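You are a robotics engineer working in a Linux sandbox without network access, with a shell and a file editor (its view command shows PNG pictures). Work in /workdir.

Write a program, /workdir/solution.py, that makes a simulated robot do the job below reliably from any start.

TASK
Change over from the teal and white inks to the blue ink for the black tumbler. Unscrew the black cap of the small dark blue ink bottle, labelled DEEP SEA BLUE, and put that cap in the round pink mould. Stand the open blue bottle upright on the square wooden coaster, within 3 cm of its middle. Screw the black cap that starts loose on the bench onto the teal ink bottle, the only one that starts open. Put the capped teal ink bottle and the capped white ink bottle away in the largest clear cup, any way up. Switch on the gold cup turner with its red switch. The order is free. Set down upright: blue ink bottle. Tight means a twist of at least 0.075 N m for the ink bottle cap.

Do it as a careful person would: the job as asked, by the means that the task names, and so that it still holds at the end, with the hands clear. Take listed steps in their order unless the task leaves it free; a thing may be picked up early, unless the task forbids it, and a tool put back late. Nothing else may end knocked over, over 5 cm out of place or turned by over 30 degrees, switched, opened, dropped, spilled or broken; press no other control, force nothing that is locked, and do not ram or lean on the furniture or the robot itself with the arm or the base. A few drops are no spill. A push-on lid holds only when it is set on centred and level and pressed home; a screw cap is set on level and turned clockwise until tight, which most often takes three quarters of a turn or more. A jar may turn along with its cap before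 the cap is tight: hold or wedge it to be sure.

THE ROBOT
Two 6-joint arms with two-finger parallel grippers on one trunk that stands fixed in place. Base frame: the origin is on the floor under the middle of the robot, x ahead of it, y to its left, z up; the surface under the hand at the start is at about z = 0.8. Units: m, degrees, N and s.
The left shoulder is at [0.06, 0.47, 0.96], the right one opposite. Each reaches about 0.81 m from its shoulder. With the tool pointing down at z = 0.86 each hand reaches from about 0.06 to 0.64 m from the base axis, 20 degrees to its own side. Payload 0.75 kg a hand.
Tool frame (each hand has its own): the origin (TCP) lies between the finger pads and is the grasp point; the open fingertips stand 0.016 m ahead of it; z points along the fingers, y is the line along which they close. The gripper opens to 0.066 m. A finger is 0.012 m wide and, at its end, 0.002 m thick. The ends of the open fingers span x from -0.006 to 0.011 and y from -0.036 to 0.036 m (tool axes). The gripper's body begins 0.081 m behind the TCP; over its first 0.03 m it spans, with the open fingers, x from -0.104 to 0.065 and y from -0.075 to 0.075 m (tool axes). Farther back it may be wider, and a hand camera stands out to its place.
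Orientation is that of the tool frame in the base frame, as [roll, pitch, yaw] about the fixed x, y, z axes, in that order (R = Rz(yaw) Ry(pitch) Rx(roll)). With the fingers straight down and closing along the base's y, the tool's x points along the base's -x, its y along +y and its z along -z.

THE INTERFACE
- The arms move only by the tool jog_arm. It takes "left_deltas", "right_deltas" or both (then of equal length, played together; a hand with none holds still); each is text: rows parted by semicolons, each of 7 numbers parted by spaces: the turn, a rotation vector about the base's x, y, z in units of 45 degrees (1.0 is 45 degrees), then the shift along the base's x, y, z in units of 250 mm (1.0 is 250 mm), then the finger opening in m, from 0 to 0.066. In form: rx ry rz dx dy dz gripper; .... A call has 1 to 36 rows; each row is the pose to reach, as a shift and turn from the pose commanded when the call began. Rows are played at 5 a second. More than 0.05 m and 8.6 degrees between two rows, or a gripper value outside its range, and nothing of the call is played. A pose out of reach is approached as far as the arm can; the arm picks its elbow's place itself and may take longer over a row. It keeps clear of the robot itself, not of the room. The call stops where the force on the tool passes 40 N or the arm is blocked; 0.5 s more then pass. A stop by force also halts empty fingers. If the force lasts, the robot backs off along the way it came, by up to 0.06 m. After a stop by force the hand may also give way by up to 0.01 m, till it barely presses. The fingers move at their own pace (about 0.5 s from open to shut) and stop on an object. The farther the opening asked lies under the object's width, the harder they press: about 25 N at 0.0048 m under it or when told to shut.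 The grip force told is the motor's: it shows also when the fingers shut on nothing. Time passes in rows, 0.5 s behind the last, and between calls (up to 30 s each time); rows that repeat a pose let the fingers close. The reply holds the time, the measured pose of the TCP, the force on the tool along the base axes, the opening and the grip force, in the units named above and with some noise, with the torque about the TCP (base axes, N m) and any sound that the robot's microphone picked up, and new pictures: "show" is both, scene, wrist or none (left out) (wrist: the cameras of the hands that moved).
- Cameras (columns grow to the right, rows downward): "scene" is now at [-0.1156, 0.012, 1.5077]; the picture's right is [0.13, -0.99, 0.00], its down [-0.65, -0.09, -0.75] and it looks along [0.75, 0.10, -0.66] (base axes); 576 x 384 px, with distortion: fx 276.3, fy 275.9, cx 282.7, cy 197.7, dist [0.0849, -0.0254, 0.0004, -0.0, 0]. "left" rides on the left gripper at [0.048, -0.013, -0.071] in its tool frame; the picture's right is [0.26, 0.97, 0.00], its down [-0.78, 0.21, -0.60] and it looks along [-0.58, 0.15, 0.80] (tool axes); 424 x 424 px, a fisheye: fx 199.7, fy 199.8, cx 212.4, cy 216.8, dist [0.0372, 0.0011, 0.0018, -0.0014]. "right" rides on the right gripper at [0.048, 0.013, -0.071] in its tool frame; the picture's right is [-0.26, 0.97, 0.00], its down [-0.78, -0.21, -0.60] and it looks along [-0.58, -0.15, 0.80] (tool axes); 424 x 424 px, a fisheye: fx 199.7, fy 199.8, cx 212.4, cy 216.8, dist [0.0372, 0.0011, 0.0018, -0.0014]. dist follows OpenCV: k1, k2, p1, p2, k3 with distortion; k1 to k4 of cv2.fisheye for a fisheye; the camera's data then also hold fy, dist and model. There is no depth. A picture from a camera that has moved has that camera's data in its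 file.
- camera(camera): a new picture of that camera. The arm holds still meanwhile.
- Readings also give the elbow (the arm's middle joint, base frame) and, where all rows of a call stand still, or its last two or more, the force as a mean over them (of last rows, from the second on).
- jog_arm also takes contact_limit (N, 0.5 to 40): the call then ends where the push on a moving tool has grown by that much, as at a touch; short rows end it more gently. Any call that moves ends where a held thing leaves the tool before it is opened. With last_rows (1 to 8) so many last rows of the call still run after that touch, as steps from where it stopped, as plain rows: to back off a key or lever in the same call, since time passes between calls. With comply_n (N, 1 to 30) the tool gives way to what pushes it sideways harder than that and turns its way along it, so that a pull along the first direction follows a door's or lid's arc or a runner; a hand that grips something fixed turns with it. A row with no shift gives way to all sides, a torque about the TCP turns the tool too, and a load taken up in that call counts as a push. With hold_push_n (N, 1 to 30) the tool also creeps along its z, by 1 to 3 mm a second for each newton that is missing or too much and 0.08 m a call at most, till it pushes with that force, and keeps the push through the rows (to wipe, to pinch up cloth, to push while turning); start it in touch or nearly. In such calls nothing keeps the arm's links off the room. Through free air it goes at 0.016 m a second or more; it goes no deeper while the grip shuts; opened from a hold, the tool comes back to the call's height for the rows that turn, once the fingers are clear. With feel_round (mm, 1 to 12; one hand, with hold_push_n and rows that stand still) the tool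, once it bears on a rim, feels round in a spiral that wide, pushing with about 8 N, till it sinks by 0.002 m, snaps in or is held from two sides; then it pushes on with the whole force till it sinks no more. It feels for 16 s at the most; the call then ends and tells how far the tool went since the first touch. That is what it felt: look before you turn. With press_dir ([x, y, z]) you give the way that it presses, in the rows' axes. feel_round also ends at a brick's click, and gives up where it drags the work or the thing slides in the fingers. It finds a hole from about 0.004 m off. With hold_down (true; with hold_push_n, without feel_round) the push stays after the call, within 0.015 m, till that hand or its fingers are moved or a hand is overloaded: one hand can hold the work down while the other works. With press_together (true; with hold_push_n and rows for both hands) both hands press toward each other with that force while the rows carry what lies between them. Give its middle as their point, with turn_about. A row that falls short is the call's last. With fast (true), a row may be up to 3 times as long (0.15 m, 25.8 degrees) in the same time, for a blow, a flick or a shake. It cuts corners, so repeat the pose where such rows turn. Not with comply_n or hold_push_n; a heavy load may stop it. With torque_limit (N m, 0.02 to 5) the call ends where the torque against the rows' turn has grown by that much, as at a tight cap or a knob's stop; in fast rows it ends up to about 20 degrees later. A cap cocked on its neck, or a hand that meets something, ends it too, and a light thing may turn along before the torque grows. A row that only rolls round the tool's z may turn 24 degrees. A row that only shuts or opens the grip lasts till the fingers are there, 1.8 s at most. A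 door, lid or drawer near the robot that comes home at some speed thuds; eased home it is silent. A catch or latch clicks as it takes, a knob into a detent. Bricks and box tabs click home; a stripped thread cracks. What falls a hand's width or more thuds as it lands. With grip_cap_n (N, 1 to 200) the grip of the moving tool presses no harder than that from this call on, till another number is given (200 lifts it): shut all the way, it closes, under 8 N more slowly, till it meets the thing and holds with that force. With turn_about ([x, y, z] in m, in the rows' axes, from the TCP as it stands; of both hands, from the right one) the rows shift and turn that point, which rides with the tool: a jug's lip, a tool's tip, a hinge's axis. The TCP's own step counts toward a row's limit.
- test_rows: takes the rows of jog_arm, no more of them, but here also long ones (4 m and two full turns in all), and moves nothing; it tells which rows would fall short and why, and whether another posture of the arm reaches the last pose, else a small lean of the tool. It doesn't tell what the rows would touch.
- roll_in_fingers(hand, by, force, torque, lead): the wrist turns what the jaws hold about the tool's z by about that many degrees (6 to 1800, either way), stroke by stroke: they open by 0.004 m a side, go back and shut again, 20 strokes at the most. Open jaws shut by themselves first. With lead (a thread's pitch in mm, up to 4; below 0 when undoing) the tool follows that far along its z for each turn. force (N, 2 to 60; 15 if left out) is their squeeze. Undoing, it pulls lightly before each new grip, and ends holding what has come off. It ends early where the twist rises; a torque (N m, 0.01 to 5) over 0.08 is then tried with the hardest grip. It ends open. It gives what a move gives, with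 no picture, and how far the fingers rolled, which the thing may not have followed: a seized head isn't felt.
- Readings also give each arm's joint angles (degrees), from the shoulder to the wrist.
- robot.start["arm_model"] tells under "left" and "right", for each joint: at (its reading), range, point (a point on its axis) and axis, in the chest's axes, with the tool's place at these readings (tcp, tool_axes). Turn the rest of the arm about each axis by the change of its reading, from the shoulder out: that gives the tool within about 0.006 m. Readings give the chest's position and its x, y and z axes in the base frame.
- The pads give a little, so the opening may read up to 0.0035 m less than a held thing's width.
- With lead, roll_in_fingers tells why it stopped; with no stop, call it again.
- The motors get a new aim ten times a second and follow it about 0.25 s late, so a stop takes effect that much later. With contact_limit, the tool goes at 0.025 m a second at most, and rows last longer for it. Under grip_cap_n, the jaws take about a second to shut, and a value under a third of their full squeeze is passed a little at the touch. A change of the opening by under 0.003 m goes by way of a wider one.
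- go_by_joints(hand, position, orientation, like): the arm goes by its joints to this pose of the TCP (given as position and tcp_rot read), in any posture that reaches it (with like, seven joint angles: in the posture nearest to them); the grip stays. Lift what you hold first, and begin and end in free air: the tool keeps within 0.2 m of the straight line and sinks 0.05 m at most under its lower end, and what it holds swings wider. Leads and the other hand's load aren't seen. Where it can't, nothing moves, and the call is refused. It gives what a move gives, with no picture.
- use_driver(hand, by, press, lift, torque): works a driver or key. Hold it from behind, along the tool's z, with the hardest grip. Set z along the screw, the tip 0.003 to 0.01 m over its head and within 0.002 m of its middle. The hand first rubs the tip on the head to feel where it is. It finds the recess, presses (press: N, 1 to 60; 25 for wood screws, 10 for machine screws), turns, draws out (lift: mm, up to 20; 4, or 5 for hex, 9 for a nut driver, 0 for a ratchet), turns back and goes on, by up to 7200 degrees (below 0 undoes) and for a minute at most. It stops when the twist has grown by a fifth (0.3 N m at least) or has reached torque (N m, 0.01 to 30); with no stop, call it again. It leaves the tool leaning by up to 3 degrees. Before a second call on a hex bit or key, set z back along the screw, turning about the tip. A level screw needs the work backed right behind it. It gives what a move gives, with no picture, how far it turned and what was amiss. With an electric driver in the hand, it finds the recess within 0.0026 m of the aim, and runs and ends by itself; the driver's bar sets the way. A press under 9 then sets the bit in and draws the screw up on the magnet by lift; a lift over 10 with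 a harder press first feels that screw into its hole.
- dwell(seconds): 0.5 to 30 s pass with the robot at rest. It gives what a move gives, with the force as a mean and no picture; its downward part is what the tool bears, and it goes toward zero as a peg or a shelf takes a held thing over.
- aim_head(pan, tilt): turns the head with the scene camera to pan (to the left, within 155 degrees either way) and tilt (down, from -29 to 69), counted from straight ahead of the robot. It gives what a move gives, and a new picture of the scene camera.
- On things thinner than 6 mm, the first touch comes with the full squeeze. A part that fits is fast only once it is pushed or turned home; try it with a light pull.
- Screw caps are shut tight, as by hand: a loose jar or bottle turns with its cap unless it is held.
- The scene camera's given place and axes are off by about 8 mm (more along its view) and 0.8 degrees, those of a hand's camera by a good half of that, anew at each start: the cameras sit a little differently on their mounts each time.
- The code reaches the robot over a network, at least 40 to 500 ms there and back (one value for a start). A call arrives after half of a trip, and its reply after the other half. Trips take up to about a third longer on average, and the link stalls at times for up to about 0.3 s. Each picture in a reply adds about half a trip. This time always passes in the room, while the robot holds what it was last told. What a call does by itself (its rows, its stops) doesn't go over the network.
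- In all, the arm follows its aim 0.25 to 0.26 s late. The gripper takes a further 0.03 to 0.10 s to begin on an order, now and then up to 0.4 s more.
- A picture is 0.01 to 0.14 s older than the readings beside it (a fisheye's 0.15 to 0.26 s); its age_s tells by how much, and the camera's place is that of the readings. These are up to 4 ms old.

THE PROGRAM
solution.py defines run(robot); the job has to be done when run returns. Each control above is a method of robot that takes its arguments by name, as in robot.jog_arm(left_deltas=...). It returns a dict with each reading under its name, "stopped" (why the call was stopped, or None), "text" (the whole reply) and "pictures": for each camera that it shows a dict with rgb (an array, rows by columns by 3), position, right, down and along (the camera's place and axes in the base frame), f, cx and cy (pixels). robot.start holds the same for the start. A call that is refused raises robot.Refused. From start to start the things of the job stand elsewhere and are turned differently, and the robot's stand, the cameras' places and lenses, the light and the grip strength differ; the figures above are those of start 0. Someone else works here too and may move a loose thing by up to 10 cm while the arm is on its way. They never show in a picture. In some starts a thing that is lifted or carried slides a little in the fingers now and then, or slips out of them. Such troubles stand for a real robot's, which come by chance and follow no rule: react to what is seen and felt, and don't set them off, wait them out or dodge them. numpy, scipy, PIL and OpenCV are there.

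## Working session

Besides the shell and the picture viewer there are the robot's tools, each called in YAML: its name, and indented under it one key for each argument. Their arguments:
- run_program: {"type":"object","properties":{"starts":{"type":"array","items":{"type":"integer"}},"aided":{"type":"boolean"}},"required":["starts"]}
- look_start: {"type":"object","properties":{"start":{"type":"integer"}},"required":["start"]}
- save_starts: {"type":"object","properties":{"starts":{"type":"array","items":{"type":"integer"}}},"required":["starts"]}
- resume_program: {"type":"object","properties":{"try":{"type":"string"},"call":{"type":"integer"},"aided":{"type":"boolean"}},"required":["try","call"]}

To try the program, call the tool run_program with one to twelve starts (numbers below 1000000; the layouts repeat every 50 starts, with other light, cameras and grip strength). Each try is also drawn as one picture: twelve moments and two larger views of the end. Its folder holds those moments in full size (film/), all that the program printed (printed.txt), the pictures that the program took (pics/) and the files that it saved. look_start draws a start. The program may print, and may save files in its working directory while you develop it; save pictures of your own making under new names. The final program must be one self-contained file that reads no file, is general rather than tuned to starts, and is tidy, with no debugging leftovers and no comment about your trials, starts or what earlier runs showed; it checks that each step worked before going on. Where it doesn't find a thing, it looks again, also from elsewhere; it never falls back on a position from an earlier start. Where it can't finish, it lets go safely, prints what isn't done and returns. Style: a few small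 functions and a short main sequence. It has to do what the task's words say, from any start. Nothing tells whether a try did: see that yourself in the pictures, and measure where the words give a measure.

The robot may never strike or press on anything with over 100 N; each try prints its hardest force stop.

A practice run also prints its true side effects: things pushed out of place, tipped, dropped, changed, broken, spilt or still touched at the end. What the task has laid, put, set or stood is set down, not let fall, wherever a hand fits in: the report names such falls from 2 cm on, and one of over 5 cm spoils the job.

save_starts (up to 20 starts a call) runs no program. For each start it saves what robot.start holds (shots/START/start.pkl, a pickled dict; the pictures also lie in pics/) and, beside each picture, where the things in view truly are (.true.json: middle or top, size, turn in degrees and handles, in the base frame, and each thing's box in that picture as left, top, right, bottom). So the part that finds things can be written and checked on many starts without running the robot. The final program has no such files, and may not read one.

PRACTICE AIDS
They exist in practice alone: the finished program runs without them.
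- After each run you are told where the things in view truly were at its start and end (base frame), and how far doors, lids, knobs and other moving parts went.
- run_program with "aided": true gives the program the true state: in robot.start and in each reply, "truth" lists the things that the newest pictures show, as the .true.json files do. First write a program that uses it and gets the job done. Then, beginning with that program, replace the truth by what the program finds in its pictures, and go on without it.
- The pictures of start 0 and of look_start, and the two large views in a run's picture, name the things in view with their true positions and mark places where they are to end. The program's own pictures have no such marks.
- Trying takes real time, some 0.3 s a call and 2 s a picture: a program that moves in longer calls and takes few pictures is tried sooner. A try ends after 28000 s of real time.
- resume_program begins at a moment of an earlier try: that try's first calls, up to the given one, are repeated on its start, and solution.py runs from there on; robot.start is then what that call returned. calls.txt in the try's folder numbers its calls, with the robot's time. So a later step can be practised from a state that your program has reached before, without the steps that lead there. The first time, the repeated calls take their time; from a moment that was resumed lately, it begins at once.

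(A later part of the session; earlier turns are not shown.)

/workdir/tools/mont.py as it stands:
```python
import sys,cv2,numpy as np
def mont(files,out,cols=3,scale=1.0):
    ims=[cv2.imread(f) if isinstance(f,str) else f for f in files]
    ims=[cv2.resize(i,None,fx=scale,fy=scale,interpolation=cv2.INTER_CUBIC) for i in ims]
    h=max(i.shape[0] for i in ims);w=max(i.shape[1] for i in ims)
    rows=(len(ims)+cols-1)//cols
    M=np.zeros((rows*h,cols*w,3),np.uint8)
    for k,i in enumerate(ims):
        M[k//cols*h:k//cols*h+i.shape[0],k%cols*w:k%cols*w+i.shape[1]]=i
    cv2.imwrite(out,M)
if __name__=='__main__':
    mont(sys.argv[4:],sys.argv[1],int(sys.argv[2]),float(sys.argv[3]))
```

```bash
cd /workdir; cat > dev/arm.py <<'E'
import numpy as np, cv2, pickle, json
from scipy.spatial.transform import Rotation as Rot
np.set_printoptions(precision=4,suppress=True,linewidth=200)
JOINTS=[0,1,3,4,5,6]
SLACK=np.radians([0.15,0.65,0.3,0.12,0.15,0.15])
def tool_axes(heading, tilt=0.0, roll=0.0):
    return Rot.from_euler('ZYZ',[heading,180-tilt,roll],degrees=True).as_matrix()
class Log:
    def __init__(s,robot):
        s.robot=robot; s.start=robot.start; s.Refused=robot.Refused; s.log=[('start',{},robot.start)]; s.now=dict(robot.start)
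    def __getattr__(s,name):
        def f(**k):
            r=getattr(s.robot,name)(**k); s.log.append((name,k,r)); s.now.update(r)
            if r.get('stopped'): print('STOP',len(s.log)-1,name,r['stopped'])
            return r
        return f
    def dump(s): pickle.dump(s.log,open('log.pkl','wb'))
class Arm:
    def __init__(s,robot,h):
        s.robot=robot; s.h=h; start=robot.start
        m=start['arm_model'][h]
        s.at=np.radians(m['at'])[JOINTS]; s.pt=np.array(m['point'])[JOINTS]+start['chest position']
        s.ax=np.array(m['axis'])[JOINTS]; s.ax/=np.linalg.norm(s.ax,axis=1)[:,None]
        s.tcp=np.array(m['tcp'])+start['chest position']; s.R0=Rot.from_matrix(np.array(m['tool_axes']).T).as_matrix()
        s.slack=np.zeros(6); s.opening=0.066
    def read(s,k): return s.robot.now[s.h+'_'+k]
    @property
    def p(s): return np.array(s.read('position'))
    @property
    def R(s): return Rot.from_euler('xyz',s.read('tcp_rot'),degrees=True).as_matrix()
    @property
    def q(s): return s.ik(s.p,s.R,np.radians(s.read('joint angles'))[JOINTS])
    def radial(s,p): return np.degrees(np.arctan2(p[1]-s.pt[0,1],p[0]-s.pt[0,0]))
    def fk(s,q):
        R=np.eye(3); t=np.zeros(3); A=[];P=[]
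        for a,p,Q in zip(s.ax,s.pt,Rot.from_rotvec(s.ax*(q-s.at)[:,None]).as_matrix()):
            A.append(R@a);P.append(R@p+t)
            t=t+R@(p-Q@p); R=R@Q
        p=R@s.tcp+t; A=np.array(A)
        return p,R@s.R0,np.vstack([np.cross(A,p-np.array(P)).T,A.T])
    def ik(s,p,R,q):
        for i in range(30):
            p0,R0,J=s.fk(q); e=np.r_[p-p0,Rot.from_matrix(R@R0.T).as_rotvec()]
            if np.abs(e).max()<1e-6: break
            d=np.linalg.solve(J.T@J+1e-6*np.eye(6),J.T@e); q=q+d*min(1,0.3/np.abs(d).max())
        return q
    def jog(s,rows,**k):
        t='; '.join(' '.join(f'{v:.5f}' for v in [*(np.degrees(r[3:])/45),*(r[:3]/0.25),s.opening]) for r in rows)
        return s.robot.jog_arm(**{s.h+'_deltas':t},**k)
    def step(s,p,R,pace=0.025,hold=2,**k):
        p0,R0,q0=s.p,s.R,s.q
        d=np.r_[p-p0,Rot.from_matrix(R@R0.T).as_rotvec()]
        n=int(min(34-hold,max(1,np.ceil(np.linalg.norm(d[:3])/pace),np.ceil(np.linalg.norm(d[3:])/(pace*4)))))
        rows=[];q=q0;e=s.slack
        for a in np.arange(1,n+1)/n:
            qn=s.ik(p0+a*d[:3],Rot.from_rotvec(a*d[3:]).as_matrix()@R0,q)
            w=np.clip(np.abs(qn-q)/np.radians(0.04),0,1)
            e=e+w*(np.sign(qn-q)*SLACK-e); q=qn
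            pc,Rc,_=s.fk(q+e-s.slack)
            rows.append(np.r_[pc-p0,Rot.from_matrix(Rc@R0.T).as_rotvec()])
        r=s.jog(rows+rows[-1:]*hold,**k)
        s.slack=np.zeros(6) if r['stopped'] else np.clip(e+q-s.q,-SLACK,SLACK)
        return r
    def move(s,p,R=None,tol=0.001,tries=4,**k):
        p=np.array(p,float); R=s.R if R is None else R
        for i in range(tries):
            r=s.step(p,R,**k)
            e=np.linalg.norm(s.p-p); a=Rot.from_matrix(s.R@R.T).magnitude()
            if DEBUG: print('  ',s.h,i,np.round((s.p-p)*1000,1),round(np.degrees(a),2))
            if r['stopped'] or (e<tol and a<tol*10): break
        return r
    def grip(s,w,**k):
        s.opening=w
        return s.jog([np.zeros(6)]*3,**k)
    def swing(s,p,R,like):
        q0=s.q
        r=s.robot.go_by_joints(hand=s.h,position=list(map(float,p)),orientation=Rot.from_matrix(R).as_euler('xyz',degrees=True).tolist(),like=like)
        s.slack=np.sign(s.q-q0)*SLACK
        return r
    def pic(s): return s.robot.camera(camera=s.h)['pictures'][s.h]
DEBUG=True
def tr(robot,tag=''):
    print(tag,len(robot.log)-1,[(t['name'][:8],t['centre'],t.get('tilt'),t.get('yaw')) for t in robot.now['truth'] if ('ink' in t['name']) and t['centre'][0]<0.55 and (t['centre'][2]>0.88 or t.get('tilt'))])
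def truth(r,name):
    return [t for t in r['truth'] if t['name']==name]
E
cat > dev/e3.py <<'E'
def run(robot):
    robot=Log(robot); L=Arm(robot,'left'); R=Arm(robot,'right')
    try:
        b=np.array(truth(robot.start,'blue ink bottle')[0]['centre'])
        A=tool_axes(R.radial(b))
        R.move([b[0],b[1],0.93],A); R.pic()
        R.move([b[0],b[1],0.875],A,pace=0.01); R.pic()
        R.grip(0.0,grip_cap_n=25); print(R.read('gripper_width'),R.read('gripper_force')); R.pic()
        R.move([b[0],b[1],0.93],A,pace=0.01); R.pic();tr(robot)
        M=np.array([0.28,-0.10,1.06]); R.move(M,tool_axes(R.radial(M))); R.pic();tr(robot)
        G=M-[0,0,0.05]; hd=L.radial(G); u=np.array([np.cos(np.radians(hd)),np.sin(np.radians(hd)),0])
        print(L.swing(G-u*0.07,tool_axes(hd,90),[-hd,0,0,130,0,-40,0])['text']); L.move(G-u*0.07,tool_axes(hd,90)); L.pic();R.pic()
        L.move(G-u*0.03,tool_axes(hd,90)); L.pic();R.pic()
        L.move(G-u*0.07,tool_axes(hd,90))
        L.move(G-u*0.07,tool_axes(hd,90,85)); L.pic()
        L.move(G-u*0.07,tool_axes(hd,90,170)); L.pic()
        L.move(G-u*0.03,tool_axes(hd,90,170)); L.pic();R.pic()
        robot.aim_head(pan=0,tilt=45)
    finally: robot.dump()
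E
cat dev/arm.py dev/e3.py > solution.py
```

```text
(no output)
```

run_program:
  starts: [2]
  aided: true

```text
start 2: the program ran to its end; ended at 75 s after 53 calls; force stops 0; side effects: ink deep sea blue/cap is still touched; picture: runs/006_start2/film.png
truly, at the start (base frame, m): blue ink bottle middle [0.3, -0.1, 0.843], turned -90.0 degrees; coaster mould middle [0.255, -0.237, 0.807], turned -176.0 degrees; wooden coaster middle [0.414, -0.278, 0.806], turned 74.0 degrees; teal ink bottle middle [0.444, 0.056, 0.843], turned 59.0 degrees; large mixing cup middle [0.401, 0.185, 0.845], turned -41.0 degrees; white ink bottle middle [0.3, 0.25, 0.843], turned -90.0 degrees; turner switch middle [0.65, 0.254, 0.941], turned to -12.0 degrees (shut -12.0, open 12.0); ink bottle cap middle [0.3, 0.25, 0.873], turned -90.0 degrees; ink bottle cap middle [0.32, 0.13, 0.817], turned -90.0 degrees; ink bottle cap middle [0.596, -0.479, 0.873], turned -91.0 degrees; ink bottle cap middle [0.596, -0.429, 0.873], turned -69.0 degrees; ink bottle cap middle [0.597, -0.373, 0.873], turned -89.0 degrees; ink bottle cap middle [0.3, -0.1, 0.873], turned -90.0 degrees; mixing cup middle [0.515, 0.37, 0.833], turned -94.0 degrees; yellow ink bottle middle [0.596, -0.479, 0.843], turned -91.0 degrees; orange ink bottle middle [0.596, -0.429, 0.843], turned -69.0 degrees
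truly, at the end (base frame, m): blue ink bottle middle [0.279, -0.104, 1.029], turned -86.0 degrees; coaster mould middle [0.255, -0.237, 0.807], turned -176.0 degrees; wooden coaster middle [0.414, -0.278, 0.806], turned 74.0 degrees; teal ink bottle middle [0.444, 0.056, 0.843], turned 59.0 degrees; large mixing cup middle [0.401, 0.185, 0.845], turned -41.0 degrees; turner switch middle [0.65, 0.254, 0.941], turned to -12.0 degrees (shut -12.0, open 12.0); ink bottle cap middle [0.281, -0.104, 1.059], turned -86.0 degrees; black tumbler middle [0.65, -0.065, 0.895], turned 90.0 degrees; turner arm middle [0.65, 0.045, 0.896], turned 90.0 degrees; parchment sheet middle [0.665, -0.111, 0.801], its own corners [[0.502, 0.072, 0.8], [0.524, -0.312, 0.805], [0.829, -0.294, 0.805], [0.806, 0.09, 0.8]], 100% lying open
truly, parts that move: turner switch turns from -12 (shut) to 12 (open) degrees: -12 at the start, -12 to -12 on the way, -12 at the end; drive socket turns from 0 (shut) to 360 (open) degrees: 0 at the start, 0 to 0 on the way, 0 at the end
   right 0 [-2.9 -3.6 -5.6] 0.81
   right 1 [ 0.3  1.4 -0.1] 0.32
   right 2 [ 0.8  1.1 -0.1] 0.31
   right 3 [ 0.6  0.7 -0.2] 0.21
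   right 0 [ 0.2 -1.2  1.2] 0.23
   right 1 [-0.6 -0.9 -0.8] 0.04
   right 2 [-0.9 -0.8 -2.4] 0.3
   right 3 [-0.3 -1.2 -2.1] 0.3
0.0199 27.1
   right 0 [ 0.1  2.7 -8.7] 0.91
   right 1 [0.6 3.3 4.2] 0.72
   right 2 [-0.6  0.   0.4] 0.41
 16 [('blue ink', [0.301, -0.1, 0.901], 3, -90.0), ('ink bott', [0.302, -0.101, 0.931], 3, -90.0)]
   right 0 [0.7 1.  1.3] 0.16
   right 1 [0.6 1.  1.8] 0.22
   right 2 [1.2 0.2 3.1] 0.45
   right 3 [-0.5 -1.2 -1.7] 0.32
 21 [('blue ink', [0.281, -0.103, 1.029], 3, -86.0), ('ink bott', [0.282, -0.104, 1.059], 3, -86.0)]
clock: 34.4
left_position: [0.2559, -0.0345, 1.0083]
left_tcp_rot: [179.7, 89.5, 110.9]
left_ft_force: [2.3, -3.3, 6.6]
left_moment: [0.33, 0.09, -0.1]
left_gripper_width: 0.0658
left_gripper_force: 0.1
left_joint angles: [68.8, 16.0, 0.0, 121.8, 0.0, -47.2, -0.1]
left_elbow: [0.1118, 0.34, 1.231]
right_position: [0.2792, -0.1012, 1.0578]
right_tcp_rot: [179.9, -0.3, -120.5]
right_ft_force: [3.6, 6.1, 3.7]
right_moment: [-0.19, 0.17, 0.06]
right_gripper_width: 0.0199
right_gripper_force: 28.0
right_joint angles: [59.2, 14.1, 0.0, 71.8, 0.1, 94.4, -0.3]
right_elbow: [0.1288, -0.3604, 1.234]
chest position: [0.0001, -0.0, 0.9601]
chest axes: [[1.0, 0.0, 0.0], [0.0, 1.0, 0.0], [0.0, 0.0, 1.0]]
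head pan, tilt: [-1.2, 51.9]
   left 0 [-0.1 -0.  -1.1] 0.23
   left 1 [ 0.1 -0.  -0.1] 0.1
   left 0 [ 0.7  1.  -3.1] 0.1
   left 1 [ 0.4 -0.8 -3.6] 0.61
   left 2 [ 0.6 -0.7 -2.3] 0.3
   left 3 [ 0.6 -0.6 -2.2] 0.32
   left 0 [-1.1 -0.5  1.3] 0.3
   left 1 [-1.5  0.8  2.2] 0.61
   left 2 [-0.3  1.1 -0.9] 0.32
   left 3 [-0.3  0.9 -0.2] 0.4
   left 0 [-0.6 -1.3 -4.5] 2.81
   left 1 [ 1.7 -0.8  3.7] 0.38
   left 2 [-0.1 -1.3  3.4] 0.45
   left 3 [0.8 0.9 1.7] 0.43
   left 0 [-1.   0.2 -4.2] 1.72
   left 1 [1.3 0.8 1.2] 0.26
   left 2 [0.1 0.1 1.9] 0.2
   left 3 [-1.  -0.4  2.9] 0.59
   left 0 [-0.8  1.7  1.5] 0.45
   left 1 [ 0.6 -0.4 -1. ] 0.48
   left 2 [-0.8 -0.9  0.2] 0.16
   left 3 [-0.9 -0.8 -0.1] 0.25
```

```bash
cd /workdir; python3 tools/mont.py view/a.png 4 1.1 $(ls runs/006_start2/pics/*.png | grep -v 000_ | grep -v scene | sed -n '2,13p')
```

```text
(no output)
```

View /workdir/view/a.png

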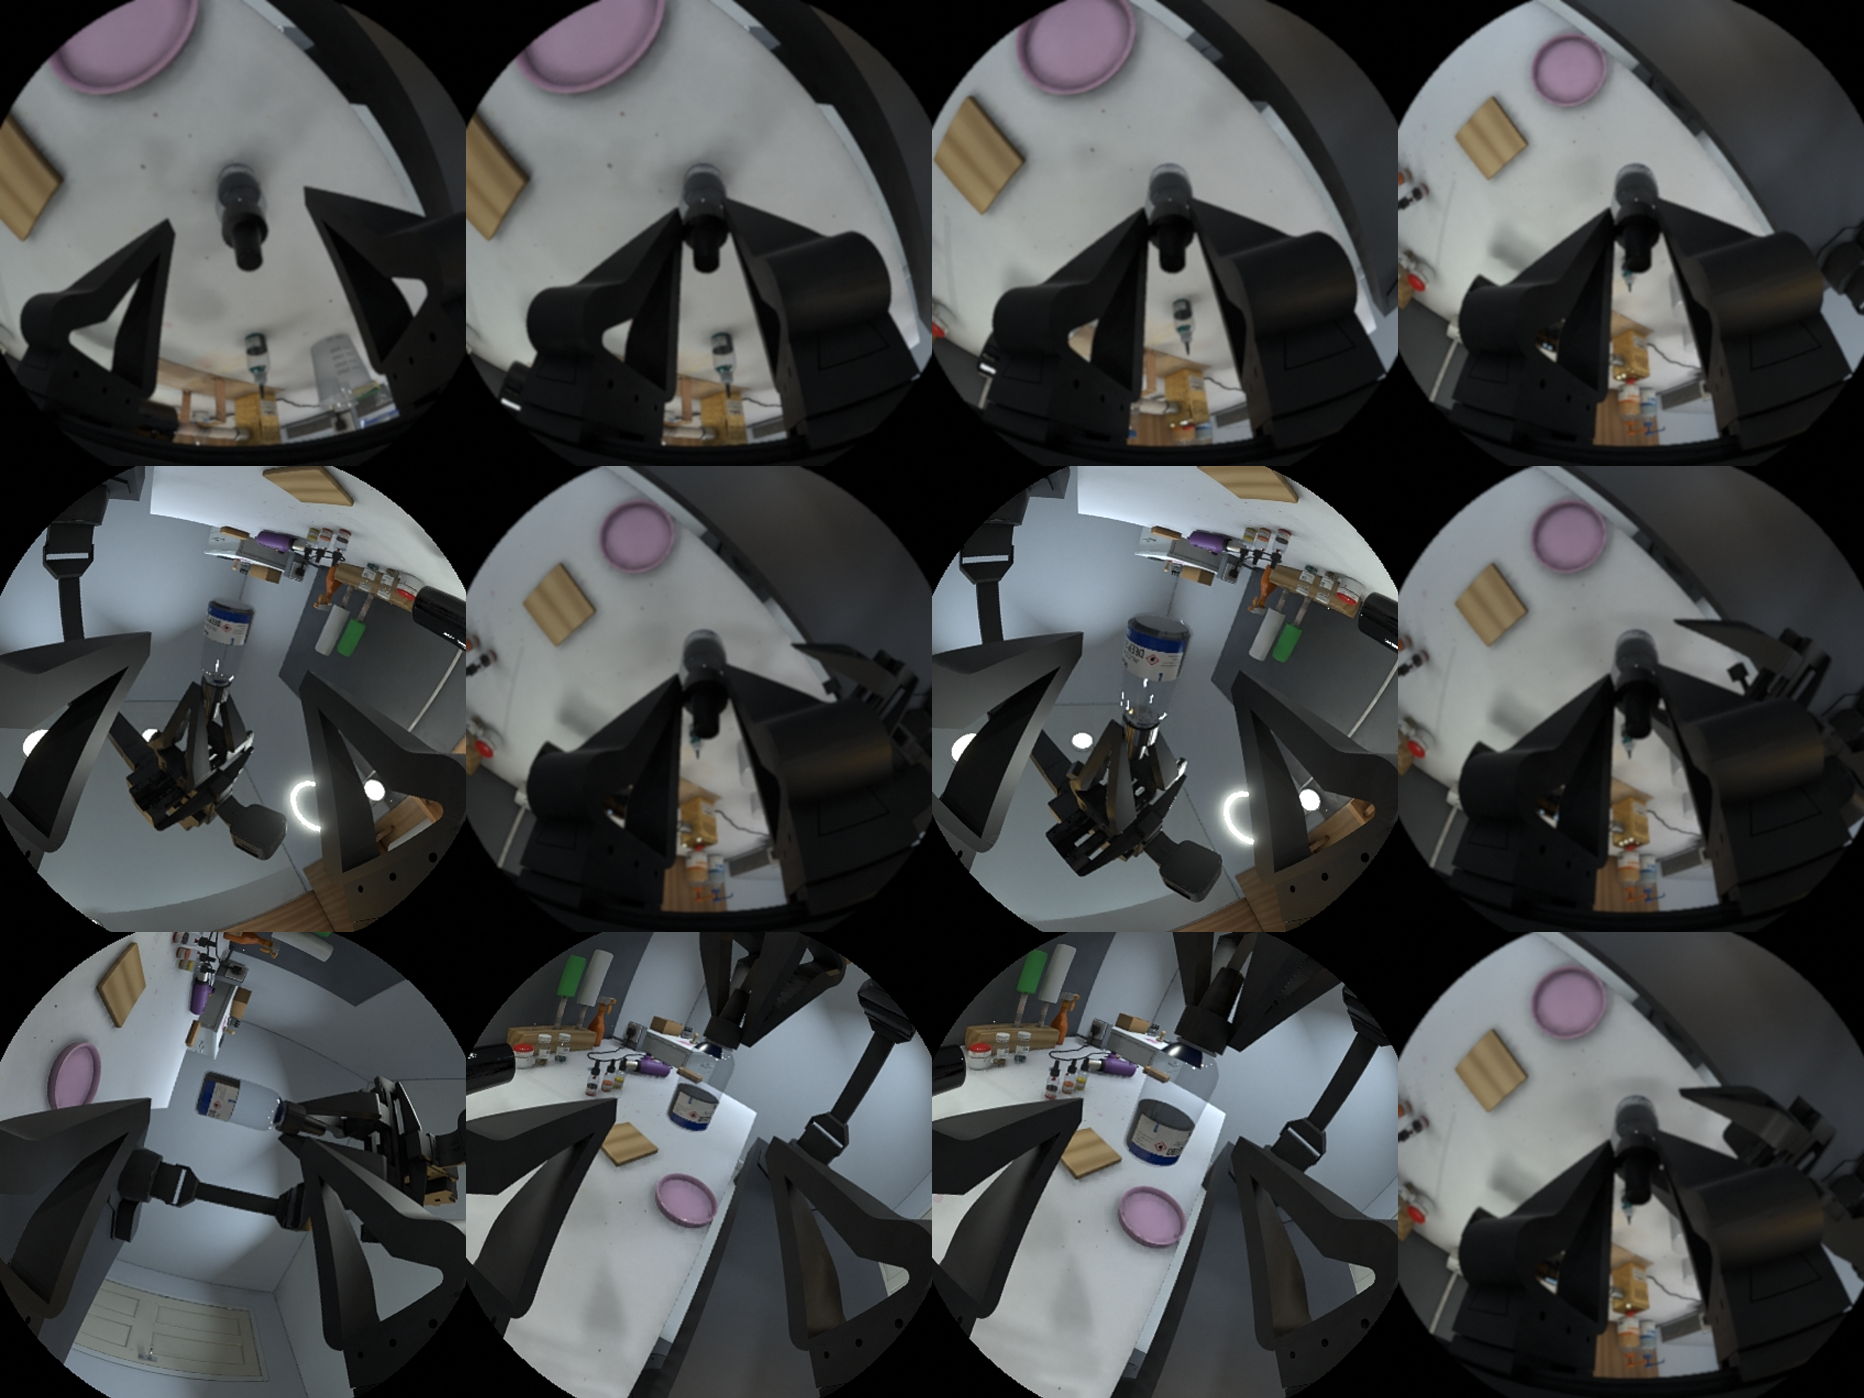

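```bash
cd /workdir; python3 - <<'E'
import pickle
d=pickle.load(open('shots/0/start.pkl','rb'))
s=open('dev/arm.py').read()
s=s.replace("s.robot=robot; s.start=robot.start;","robot.start.setdefault('arm_model',MODEL); s.robot=robot; s.start=robot.start;")
s+="MODEL="+repr(d['arm_model'])+"\nimport warnings; warnings.simplefilter('ignore')\n"
open('dev/arm.py','w').write(s)
E
cat > dev/e4.py <<'E'
def run(robot):
    global DEBUG; DEBUG=False
    print(list(robot.start.keys())[-8:])
    robot=Log(robot); L=Arm(robot,'left'); R=Arm(robot,'right'); R.opening=0
    try:
        M=R.p
        G=M-[0,0,0.047]; hd=L.radial(G); u=np.array([np.cos(np.radians(hd)),np.sin(np.radians(hd)),0])
        L.swing(G-u*0.07,tool_axes(hd,90),[-hd,0,0,130,0,-40,0]); L.move(G-u*0.07,tool_axes(hd,90),tries=2)
        L.move(G+u*0.005,tool_axes(hd,90),tries=2); L.pic();tr(robot,'pre')
        L.grip(0,grip_cap_n=25); print(L.read('gripper_width'),L.read('gripper_force'));L.pic();R.pic();tr(robot,'gripped')
        for i in range(6):
            r=robot.roll_in_fingers(hand='right',by=-90,force=25,lead=-2.5)
            print([l for l in r['text'].split('\n') if not any(w in l for w in ['left_','chest','head','elbow','moment'])], r.keys() if i==0 else '')
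            L.pic();tr(robot,'roll')
            if r['right_gripper_force']>5 and r['right_position'][2]>M[2]+0.008: break
        R.pic()
    finally: robot.dump()
E
cat dev/arm.py dev/e4.py > solution.py
```

```text
(no output)
```

resume_program:
  try: "runs/006_start2"
  call: 21
  aided: true

```text
start 2: the program ran to its end; ended at 198 s after 22 calls; force stops 0; side effects: ink deep sea blue is still touched; picture: runs/007_start2/film.png
truly, at the start (base frame, m): blue ink bottle middle [0.3, -0.1, 0.843], turned -90.0 degrees; coaster mould middle [0.255, -0.237, 0.807], turned -176.0 degrees; wooden coaster middle [0.414, -0.278, 0.806], turned 74.0 degrees; teal ink bottle middle [0.444, 0.056, 0.843], turned 59.0 degrees; large mixing cup middle [0.401, 0.185, 0.845], turned -41.0 degrees; white ink bottle middle [0.3, 0.25, 0.843], turned -90.0 degrees; turner switch middle [0.65, 0.254, 0.941], turned to -12.0 degrees (shut -12.0, open 12.0); ink bottle cap middle [0.3, 0.25, 0.873], turned -90.0 degrees; ink bottle cap middle [0.32, 0.13, 0.817], turned -90.0 degrees; ink bottle cap middle [0.596, -0.479, 0.873], turned -91.0 degrees; ink bottle cap middle [0.596, -0.429, 0.873], turned -69.0 degrees; ink bottle cap middle [0.597, -0.373, 0.873], turned -89.0 degrees; ink bottle cap middle [0.3, -0.1, 0.873], turned -90.0 degrees; mixing cup middle [0.515, 0.37, 0.833], turned -94.0 degrees; yellow ink bottle middle [0.596, -0.479, 0.843], turned -91.0 degrees; orange ink bottle middle [0.596, -0.429, 0.843], turned -69.0 degrees
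truly, at the end (base frame, m): blue ink bottle middle [0.278, -0.105, 1.022], turned -87.0 degrees; coaster mould middle [0.255, -0.237, 0.807], turned -176.0 degrees; wooden coaster middle [0.414, -0.278, 0.806], turned 74.0 degrees; teal ink bottle middle [0.444, 0.056, 0.843], turned 59.0 degrees; large mixing cup middle [0.401, 0.185, 0.845], turned -41.0 degrees; white ink bottle middle [0.3, 0.25, 0.843], turned -90.0 degrees; turner switch middle [0.65, 0.254, 0.941], turned to -12.0 degrees (shut -12.0, open 12.0); ink bottle cap middle [0.278, -0.105, 1.054], turned -175.0 degrees; ink bottle cap middle [0.32, 0.13, 0.817], turned -90.0 degrees; ink bottle cap middle [0.3, 0.25, 0.873], turned -90.0 degrees; black tumbler middle [0.65, -0.065, 0.895], turned 90.0 degrees; turner arm middle [0.65, 0.045, 0.896], turned 90.0 degrees; ink bottle cap middle [0.597, -0.373, 0.873], turned -89.0 degrees; parchment sheet middle [0.665, -0.111, 0.801], its own corners [[0.502, 0.072, 0.8], [0.524, -0.312, 0.805], [0.829, -0.294, 0.805], [0.806, 0.09, 0.8]], 100% lying open; red ink bottle middle [0.597, -0.373, 0.843], turned -89.0 degrees
truly, parts that move: turner switch turns from -12 (shut) to 12 (open) degrees: -12 at the start, -12 to -12 on the way, -12 at the end; drive socket turns from 0 (shut) to 360 (open) degrees: 0 at the start, 0 to 0 on the way, 0 at the end
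_in_fingers the arm has no room for the strokes
['clock: 84.2', 'right_position: [0.2803, -0.1008, 1.0579]', 'right_tcp_rot: [179.4, 0.3, 54.5]', 'right_ft_force: [4.9, 4.5, 4.8]', 'right_gripper_width: 0.0207', 'right_gripper_force: 27.0', 'right_joint angles: [59.4, 14.3, 0.0, 71.5, -0.5, 94.5, -175.2]', 'fingers rolled: -63.0', 'strokes: 4', 'stopped: the arm has no room for the strokes'] 
roll 13 [('blue ink', [0.28, -0.106, 1.026], 4, -86.0), ('ink bott', [0.28, -0.108, 1.057], 4, 65.0)]
STOP 14 roll_in_fingers the grip shut on nothing
['clock: 128.0', 'right_position: [0.2815, -0.0983, 1.0648]', 'right_tcp_rot: [179.3, 1.1, 54.8]', 'right_ft_force: [1.3, 0.4, 0.6]', 'right_mean force: [0.74, 0.98, 0.1]', 'right_gripper_width: 0.0102', 'right_gripper_force: 27.3', 'right_joint angles: [59.5, 15.7, 0.0, 68.2, -0.6, 97.2, -175.4]', 'fingers rolled: 0.0', 'strokes: 0', 'stopped: the grip shut on nothing'] 
roll 15 [('blue ink', [0.279, -0.106, 1.023], 4, -86.0), ('ink bott', [0.28, -0.108, 1.054], 4, 64.0)]
STOP 16 roll_in_fingers the arm has no room for the strokes
['clock: 150.4', 'right_position: [0.2811, -0.0976, 1.065]', 'right_tcp_rot: [179.0, 1.1, 54.9]', 'right_ft_force: [4.4, 2.4, 4.6]', 'right_gripper_width: 0.01', 'right_gripper_force: 27.2', 'right_joint angles: [59.7, 15.8, 0.0, 68.1, -0.9, 97.3, -175.4]', 'fingers rolled: -3.0', 'strokes: 3', 'stopped: the arm has no room for the strokes'] 
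roll 17 [('blue ink', [0.279, -0.106, 1.023], 3, -86.0), ('ink bott', [0.279, -0.108, 1.054], 3, 64.0)]
STOP 18 roll_in_fingers the arm has no room for the strokes
['clock: 176.2', 'right_position: [0.2789, -0.0983, 1.0657]', 'right_tcp_rot: [178.5, 1.1, 35.0]', 'right_ft_force: [-1.2, -2.7, -0.2]', 'right_gripper_width: 0.0099', 'right_gripper_force: 27.4', 'right_joint angles: [59.9, 15.8, 0.0, 67.9, -0.9, 97.9, -155.3]', 'fingers rolled: -24.0', 'strokes: 3', 'stopped: the arm has no room for the strokes'] 
roll 19 [('blue ink', [0.278, -0.105, 1.022], 2, -87.0), ('ink bott', [0.278, -0.106, 1.053], 2, 97.0)]
['clock: 197.2', 'right_position: [0.2784, -0.0981, 1.065]', 'right_tcp_rot: [178.3, 1.1, 34.0]', 'right_ft_force: [-4.0, -6.6, -5.5]', 'right_mean force: [-3.45, -6.6, -5.46]', 'right_gripper_width: 0.0177', 'right_gripper_force: 0.0', 'right_joint angles: [60.0, 15.8, 0.0, 68.0, -1.0, 97.9, -154.1]', 'fingers rolled: -90.0', 'strokes: 2'] 
roll 21 [('blue ink', [0.278, -0.105, 1.022], 1, -87.0), ('ink bott', [0.278, -0.105, 1.054], 1, -175.0)]
```

```bash
cd /workdir; head -12 runs/007_start2/printed.txt | cut -c1-700; cat runs/007_start2/calls.txt | tail -22 | tr '\n' ';'; ls runs/007_start2/pics | grep png | tr '\n' ' '; python3 - <<'E'
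import cv2,sys,glob
sys.path.insert(0,'tools')
from mont import mont
fs=sorted(glob.glob('runs/007_start2/pics/*.png'))
fs=[f for f in fs if 'scene' not in f][-10:]
mont([cv2.imread(f)[90:340,90:340] for f in fs],'view/a.png',5,1.5)
E
```

```text
['right_elbow', 'chest position', 'chest axes', 'head pan, tilt', 'taken', 'truth', 'pictures', 'arm_model']
pre 6 [('blue ink', [0.28, -0.104, 1.028], 3, -86.0), ('ink bott', [0.281, -0.104, 1.058], 3, -86.0)]
0.0239 27.0
gripped 9 [('blue ink', [0.28, -0.104, 1.028], 3, -87.0), ('ink bott', [0.281, -0.105, 1.058], 3, -87.0)]
['clock: 57.1', 'right_position: [0.282, -0.101, 1.0584]', 'right_tcp_rot: [-180.0, -0.4, -31.7]', 'right_ft_force: [-2.9, -6.9, -3.7]', 'right_mean force: [-3.64, -7.1, -4.25]', 'right_gripper_width: 0.0322', 'right_gripper_force: 0.1', 'right_joint angles: [59.1, 14.2, 0.0, 71.5, -0.5, 94.2, -89.3]', 'fingers rolled: -90.0', 'strokes: 3'] dict_keys(['stopped', 'text', 'clock', 'left_position', 'left_tcp_rot', 'left_ft_force', 'left_mean force', 'left_moment', 'left_gripper_width', 'left_gripper_force', 'left_joint angles', 'left_elbow', 'right_position', 'right_tcp_rot', 'right_ft_force', 'right_mean force', 'right_moment', 'right_gripper_width', 'right_gripper_force', 'right_joint angles'
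roll 11 [('blue ink', [0.278, -0.105, 1.028], 3, -87.0), ('ink bott', [0.279, -0.107, 1.059], 3, 4.0)]
STOP 12 roll_in_fingers the arm has no room for the strokes
['clock: 84.2', 'right_position: [0.2803, -0.1008, 1.0579]', 'right_tcp_rot: [179.4, 0.3, 54.5]', 'right_ft_force: [4.9, 4.5, 4.8]', 'right_gripper_width: 0.0207', 'right_gripper_force: 27.0', 'right_joint angles: [59.4, 14.3, 0.0, 71.5, -0.5, 94.5, -175.2]', 'fingers rolled: -63.0', 'strokes: 4', 'stopped: the arm has no room for the strokes'] 
roll 13 [('blue ink', [0.28, -0.106, 1.026], 4, -86.0), ('ink bott', [0.28, -0.108, 1.057], 4, 65.0)]
STOP 14 roll_in_fingers the grip shut on nothing
['clock: 128.0', 'right_position: [0.2815, -0.0983, 1.0648]', 'right_tcp_rot: [179.3, 1.1, 54.8]', 'right_ft_force: [1.3, 0.4, 0.6]', 'right_mean force: [0.74, 0.98, 0.1]', 'right_gripper_width: 0.0102', 'right_gripper_force: 27.3', 'right_joint angles: [59.5, 15.7, 0.0, 68.2, -0.6, 97.2, -175.4]', 'fingers rolled: 0.0', 'strokes: 0', 'stopped: the grip shut on nothing'] 
roll 15 [('blue ink', [0.279, -0.106, 1.023], 4, -86.0), ('ink bott', [0.28, -0.108, 1.054], 4, 64.0)]
22 34.4 s go_by_joints;23 35.8 s jog_arm;24 37.1 s jog_arm;25 39.0 s jog_arm;26 40.4 s jog_arm;27 40.6 s camera;28 42.5 s jog_arm;29 42.8 s camera;30 43.1 s camera;31 57.1 s roll_in_fingers;32 57.3 s camera;33 84.2 s roll_in_fingers;34 84.5 s camera;35 128.0 s roll_in_fingers;36 128.3 s camera;37 150.4 s roll_in_fingers;38 150.7 s camera;39 176.2 s roll_in_fingers;40 176.4 s camera;41 197.2 s roll_in_fingers;42 197.4 s camera;43 197.9 s camera;027_right.png 035_left.png 037_left.png 038_right.png 041_left.png 044_left.png 047_left.png 050_left.png 053_left.png 056_left.png 057_right.png 
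```

View /workdir/view/a.png

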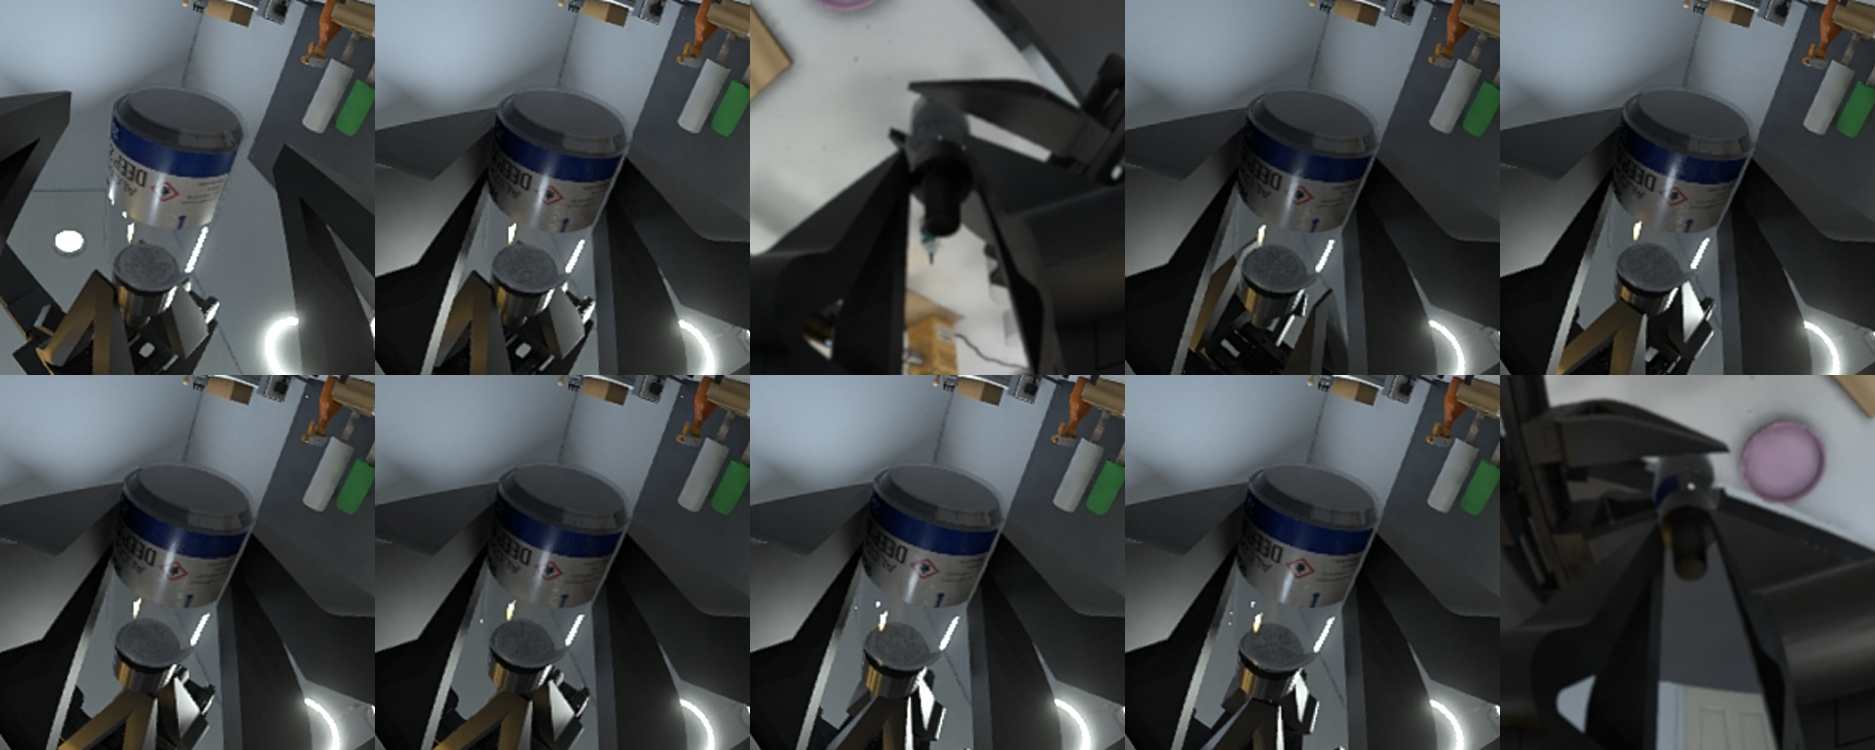

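```bash
cd /workdir; cat >> dev/arm.py <<'E'
def st(a,tag=''):
    print(tag,len(a.robot.log)-1,a.h,a.p,'j7',a.read('joint angles')[6],'w',a.read('gripper_width'),a.read('gripper_force'),'F',a.read('ft_force'),'M',a.read('moment'),'t',a.robot.now['clock'])
def spin(a,deg,rise=0.0,rate=20,**k):
    z=a.R[:,2]; n=int(np.ceil(abs(deg)/rate))
    rows=[np.r_[-z*rise*t,z*np.radians(deg)*t] for t in np.arange(1,n+1)/n]
    return a.jog(rows,**k)
def spin2(a,deg,rise=0.0,rate=8,**k):
    z=a.R[:,2]; n=int(np.ceil(abs(deg)/rate))
    rows=[np.r_[-z*rise*t,z*np.radians(deg)*t] for t in np.arange(1,n+1)/n]
    return a.jog(rows,**k)
E
cat > dev/e5.py <<'E'
def run(robot):
    global DEBUG; DEBUG=False
    robot=Log(robot); L=Arm(robot,'left'); R=Arm(robot,'right'); R.opening=0; L.opening=0
    try:
        st(R);st(L)
        R.grip(0.04); st(R,'open');st(L)
        spin(R,165); st(R,'wound')
        R.grip(0); st(R,'shut');st(L)
        for i in range(4):
            spin(R,-82); st(R,'turn');st(L)
        L.pic(); tr(robot,'330')
        R.move(R.p+[0,0,0.01],tries=1,pace=0.005); st(R,'lift');st(L)
        L.pic(); tr(robot,'lift')
    finally: robot.dump()
E
cat dev/arm.py dev/e5.py > solution.py
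```

```text
(no output)
```

resume_program:
  try: "runs/007_start2"
  call: 28
  aided: true

```text
start 2: the program ran to its end; ended at 58 s after 10 calls; force stops 0; side effects: ink deep sea blue is still touched; ink deep sea blue/cap is still touched; picture: runs/008_start2/film.png
truly, at the start (base frame, m): blue ink bottle middle [0.3, -0.1, 0.843], turned -90.0 degrees; coaster mould middle [0.255, -0.237, 0.807], turned -176.0 degrees; wooden coaster middle [0.414, -0.278, 0.806], turned 74.0 degrees; teal ink bottle middle [0.444, 0.056, 0.843], turned 59.0 degrees; large mixing cup middle [0.401, 0.185, 0.845], turned -41.0 degrees; white ink bottle middle [0.3, 0.25, 0.843], turned -90.0 degrees; turner switch middle [0.65, 0.254, 0.941], turned to -12.0 degrees (shut -12.0, open 12.0); ink bottle cap middle [0.3, 0.25, 0.873], turned -90.0 degrees; ink bottle cap middle [0.32, 0.13, 0.817], turned -90.0 degrees; ink bottle cap middle [0.596, -0.479, 0.873], turned -91.0 degrees; ink bottle cap middle [0.596, -0.429, 0.873], turned -69.0 degrees; ink bottle cap middle [0.597, -0.373, 0.873], turned -89.0 degrees; ink bottle cap middle [0.3, -0.1, 0.873], turned -90.0 degrees; mixing cup middle [0.515, 0.37, 0.833], turned -94.0 degrees; yellow ink bottle middle [0.596, -0.479, 0.843], turned -91.0 degrees; orange ink bottle middle [0.596, -0.429, 0.843], turned -69.0 degrees
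truly, at the end (base frame, m): blue ink bottle middle [0.282, -0.106, 1.028], turned -86.0 degrees; coaster mould middle [0.255, -0.237, 0.807], turned -176.0 degrees; wooden coaster middle [0.414, -0.278, 0.806], turned 74.0 degrees; teal ink bottle middle [0.444, 0.056, 0.843], turned 59.0 degrees; large mixing cup middle [0.401, 0.185, 0.845], turned -41.0 degrees; white ink bottle middle [0.3, 0.25, 0.843], turned -90.0 degrees; turner switch middle [0.65, 0.254, 0.941], turned to -12.0 degrees (shut -12.0, open 12.0); ink bottle cap middle [0.284, -0.11, 1.06], turned -111.0 degrees; ink bottle cap middle [0.32, 0.13, 0.817], turned -90.0 degrees; black tumbler middle [0.65, -0.065, 0.895], turned 90.0 degrees; turner arm middle [0.65, 0.045, 0.896], turned 90.0 degrees; ink bottle cap middle [0.597, -0.373, 0.873], turned -89.0 degrees; parchment sheet middle [0.665, -0.111, 0.801], its own corners [[0.502, 0.072, 0.8], [0.524, -0.312, 0.805], [0.829, -0.294, 0.805], [0.806, 0.09, 0.8]], 100% lying open; red ink bottle middle [0.597, -0.373, 0.843], turned -89.0 degrees
truly, parts that move: turner switch turns from -12 (shut) to 12 (open) degrees: -12 at the start, -12 to -12 on the way, -12 at the end; drive socket turns from 0 (shut) to 360 (open) degrees: 0 at the start, 0 to 0 on the way, 0 at the end
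 0 right [ 0.2789 -0.1014  1.0574] j7 -0.3 w 0.0199 27.1 F [0.5, -0.5, -0.6] M [0.23, -0.07, 0.06] t 42.5
 0 left [ 0.2808 -0.1061  1.0107] j7 0.1 w 0.0237 26.7 F [-4.3, 10.7, 3.9] M [-0.09, -0.05, -0.06] t 42.5
open 1 right [ 0.2786 -0.1019  1.0577] j7 -0.3 w 0.0403 0.0 F [-4.3, -7.3, -6.5] M [0.34, -0.21, 0.04] t 44.0
 1 left [ 0.2809 -0.1063  1.0108] j7 0.0 w 0.0237 27.2 F [-4.0, 9.6, 3.0] M [-0.05, -0.04, -0.03] t 44.0
wound 2 right [ 0.2763 -0.1015  1.062 ] j7 164.5 w 0.0403 0.1 F [-9.7, -16.8, -10.0] M [0.31, -0.32, 0.02] t 46.7
shut 3 right [ 0.2779 -0.102   1.0614] j7 164.7 w 0.021 27.6 F [-3.4, -8.5, 0.0] M [0.28, 0.03, 0.01] t 48.2
 3 left [ 0.2797 -0.1073  1.0105] j7 -0.2 w 0.0237 27.6 F [-2.7, 7.1, 2.9] M [0.02, -0.09, -0.07] t 48.2
turn 4 right [ 0.2796 -0.1014  1.0614] j7 83.2 w 0.021 27.7 F [-7.7, -15.0, -2.8] M [0.52, -0.42, -0.06] t 50.0
 4 left [ 0.275  -0.1091  1.0106] j7 -0.1 w 0.0237 26.9 F [-4.3, 5.8, 2.8] M [-0.11, 0.08, 0.08] t 50.0
turn 5 right [ 0.2779 -0.1006  1.0615] j7 1.7 w 0.0209 26.5 F [-5.7, -9.1, -1.6] M [0.5, -0.3, -0.03] t 51.7
 5 left [ 0.2744 -0.1096  1.0106] j7 -0.3 w 0.0236 27.8 F [-4.2, 4.3, 3.1] M [0.06, -0.03, -0.03] t 51.7
turn 6 right [ 0.2778 -0.101   1.0625] j7 -80.4 w 0.0213 27.1 F [-6.4, -11.8, -1.6] M [0.62, -0.32, -0.06] t 53.5
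 6 left [ 0.2785 -0.1082  1.0101] j7 0.5 w 0.0236 26.7 F [-2.8, 5.4, 3.2] M [-0.29, 0.04, -0.01] t 53.5
turn 7 right [ 0.2807 -0.1055  1.0633] j7 -162.8 w 0.0206 27.2 F [-6.3, -15.6, -0.4] M [0.25, -0.15, -0.06] t 55.2
 7 left [ 0.2816 -0.1072  1.0088] j7 0.1 w 0.0236 27.1 F [-2.1, 5.8, 1.5] M [-0.38, -0.06, 0.02] t 55.2
330 8 [('blue ink', [0.282, -0.107, 1.026], 8, -87.0), ('ink bott', [0.283, -0.111, 1.058], 8, -112.0)]
lift 9 right [ 0.2815 -0.1036  1.0645] j7 -163.2 w 0.0207 27.1 F [-9.7, -22.2, -15.1] M [0.22, -0.39, 0.0] t 57.4
 9 left [ 0.2826 -0.1069  1.01  ] j7 0.1 w 0.0236 26.4 F [-1.6, 6.6, 2.5] M [0.16, 0.08, 0.0] t 57.4
lift 10 [('blue ink', [0.282, -0.106, 1.027], 7, -86.0), ('ink bott', [0.284, -0.11, 1.06], 7, -111.0)]
```

```bash
cat /workdir/runs/008*/printed.txt
```

```text
 0 right [ 0.2789 -0.1014  1.0574] j7 -0.3 w 0.0199 27.1 F [0.5, -0.5, -0.6] M [0.23, -0.07, 0.06] t 42.5
 0 left [ 0.2808 -0.1061  1.0107] j7 0.1 w 0.0237 26.7 F [-4.3, 10.7, 3.9] M [-0.09, -0.05, -0.06] t 42.5
open 1 right [ 0.2786 -0.1019  1.0577] j7 -0.3 w 0.0403 0.0 F [-4.3, -7.3, -6.5] M [0.34, -0.21, 0.04] t 44.0
 1 left [ 0.2809 -0.1063  1.0108] j7 0.0 w 0.0237 27.2 F [-4.0, 9.6, 3.0] M [-0.05, -0.04, -0.03] t 44.0
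wound 2 right [ 0.2763 -0.1015  1.062 ] j7 164.5 w 0.0403 0.1 F [-9.7, -16.8, -10.0] M [0.31, -0.32, 0.02] t 46.7
shut 3 right [ 0.2779 -0.102   1.0614] j7 164.7 w 0.021 27.6 F [-3.4, -8.5, 0.0] M [0.28, 0.03, 0.01] t 48.2
 3 left [ 0.2797 -0.1073  1.0105] j7 -0.2 w 0.0237 27.6 F [-2.7, 7.1, 2.9] M [0.02, -0.09, -0.07] t 48.2
turn 4 right [ 0.2796 -0.1014  1.0614] j7 83.2 w 0.021 27.7 F [-7.7, -15.0, -2.8] M [0.52, -0.42, -0.06] t 50.0
 4 left [ 0.275  -0.1091  1.0106] j7 -0.1 w 0.0237 26.9 F [-4.3, 5.8, 2.8] M [-0.11, 0.08, 0.08] t 50.0
turn 5 right [ 0.2779 -0.1006  1.0615] j7 1.7 w 0.0209 26.5 F [-5.7, -9.1, -1.6] M [0.5, -0.3, -0.03] t 51.7
 5 left [ 0.2744 -0.1096  1.0106] j7 -0.3 w 0.0236 27.8 F [-4.2, 4.3, 3.1] M [0.06, -0.03, -0.03] t 51.7
turn 6 right [ 0.2778 -0.101   1.0625] j7 -80.4 w 0.0213 27.1 F [-6.4, -11.8, -1.6] M [0.62, -0.32, -0.06] t 53.5
 6 left [ 0.2785 -0.1082  1.0101] j7 0.5 w 0.0236 26.7 F [-2.8, 5.4, 3.2] M [-0.29, 0.04, -0.01] t 53.5
turn 7 right [ 0.2807 -0.1055  1.0633] j7 -162.8 w 0.0206 27.2 F [-6.3, -15.6, -0.4] M [0.25, -0.15, -0.06] t 55.2
 7 left [ 0.2816 -0.1072  1.0088] j7 0.1 w 0.0236 27.1 F [-2.1, 5.8, 1.5] M [-0.38, -0.06, 0.02] t 55.2
330 8 [('blue ink', [0.282, -0.107, 1.026], 8, -87.0), ('ink bott', [0.283, -0.111, 1.058], 8, -112.0)]
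lift 9 right [ 0.2815 -0.1036  1.0645] j7 -163.2 w 0.0207 27.1 F [-9.7, -22.2, -15.1] M [0.22, -0.39, 0.0] t 57.4
 9 left [ 0.2826 -0.1069  1.01  ] j7 0.1 w 0.0236 26.4 F [-1.6, 6.6, 2.5] M [0.16, 0.08, 0.0] t 57.4
lift 10 [('blue ink', [0.282, -0.106, 1.027], 7, -86.0), ('ink bott', [0.284, -0.11, 1.06], 7, -111.0)]
```

```bash
cd /workdir; cat >> dev/arm.py <<'E'
def rel(robot,tag='',name='blue ink bottle'):
    T=robot.now['truth']; b=[t for t in T if t['name']==name]; c=[t for t in T if t['name']=='ink bottle cap' and t['centre'][2]>0.9]
    if b and c: print('   REL',tag,len(robot.log)-1,'bottle',b[0]['centre'],b[0]['tilt'],b[0]['yaw'],'cap-bottle',np.round((np.array(c[0]['centre'])-b[0]['centre'])*1000),c[0]['tilt'],c[0]['yaw'])
    else: print('   REL',tag,b,c)
E
cat > dev/e6.py <<'E'
def run(robot):
    global DEBUG; DEBUG=False
    robot=Log(robot); L=Arm(robot,'left'); R=Arm(robot,'right'); R.opening=0; L.opening=0
    try:
        R.grip(0.04); st(R,'open'); rel(robot)
        spin(R,325); R.move([0.279,-0.1015,1.061],tries=2); st(R,'wound'); rel(robot)
        R.grip(0); st(R,'shut');st(L); rel(robot)
        for i in range(6):
            spin(R,-54,rise=0.003); st(R,'turn'); rel(robot)
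        L.pic(); rel(robot,'660')
        R.move(R.p+[0,0,0.01],tries=1,pace=0.005); st(R,'lift');st(L); rel(robot)
        R.move(R.p+[0,0,0.03],tries=1,pace=0.005); st(R,'lift');st(L)
        L.pic(); rel(robot,'lift'); R.pic()
    finally: robot.dump()
E
cat dev/arm.py dev/e6.py > solution.py
```

```text
(no output)
```

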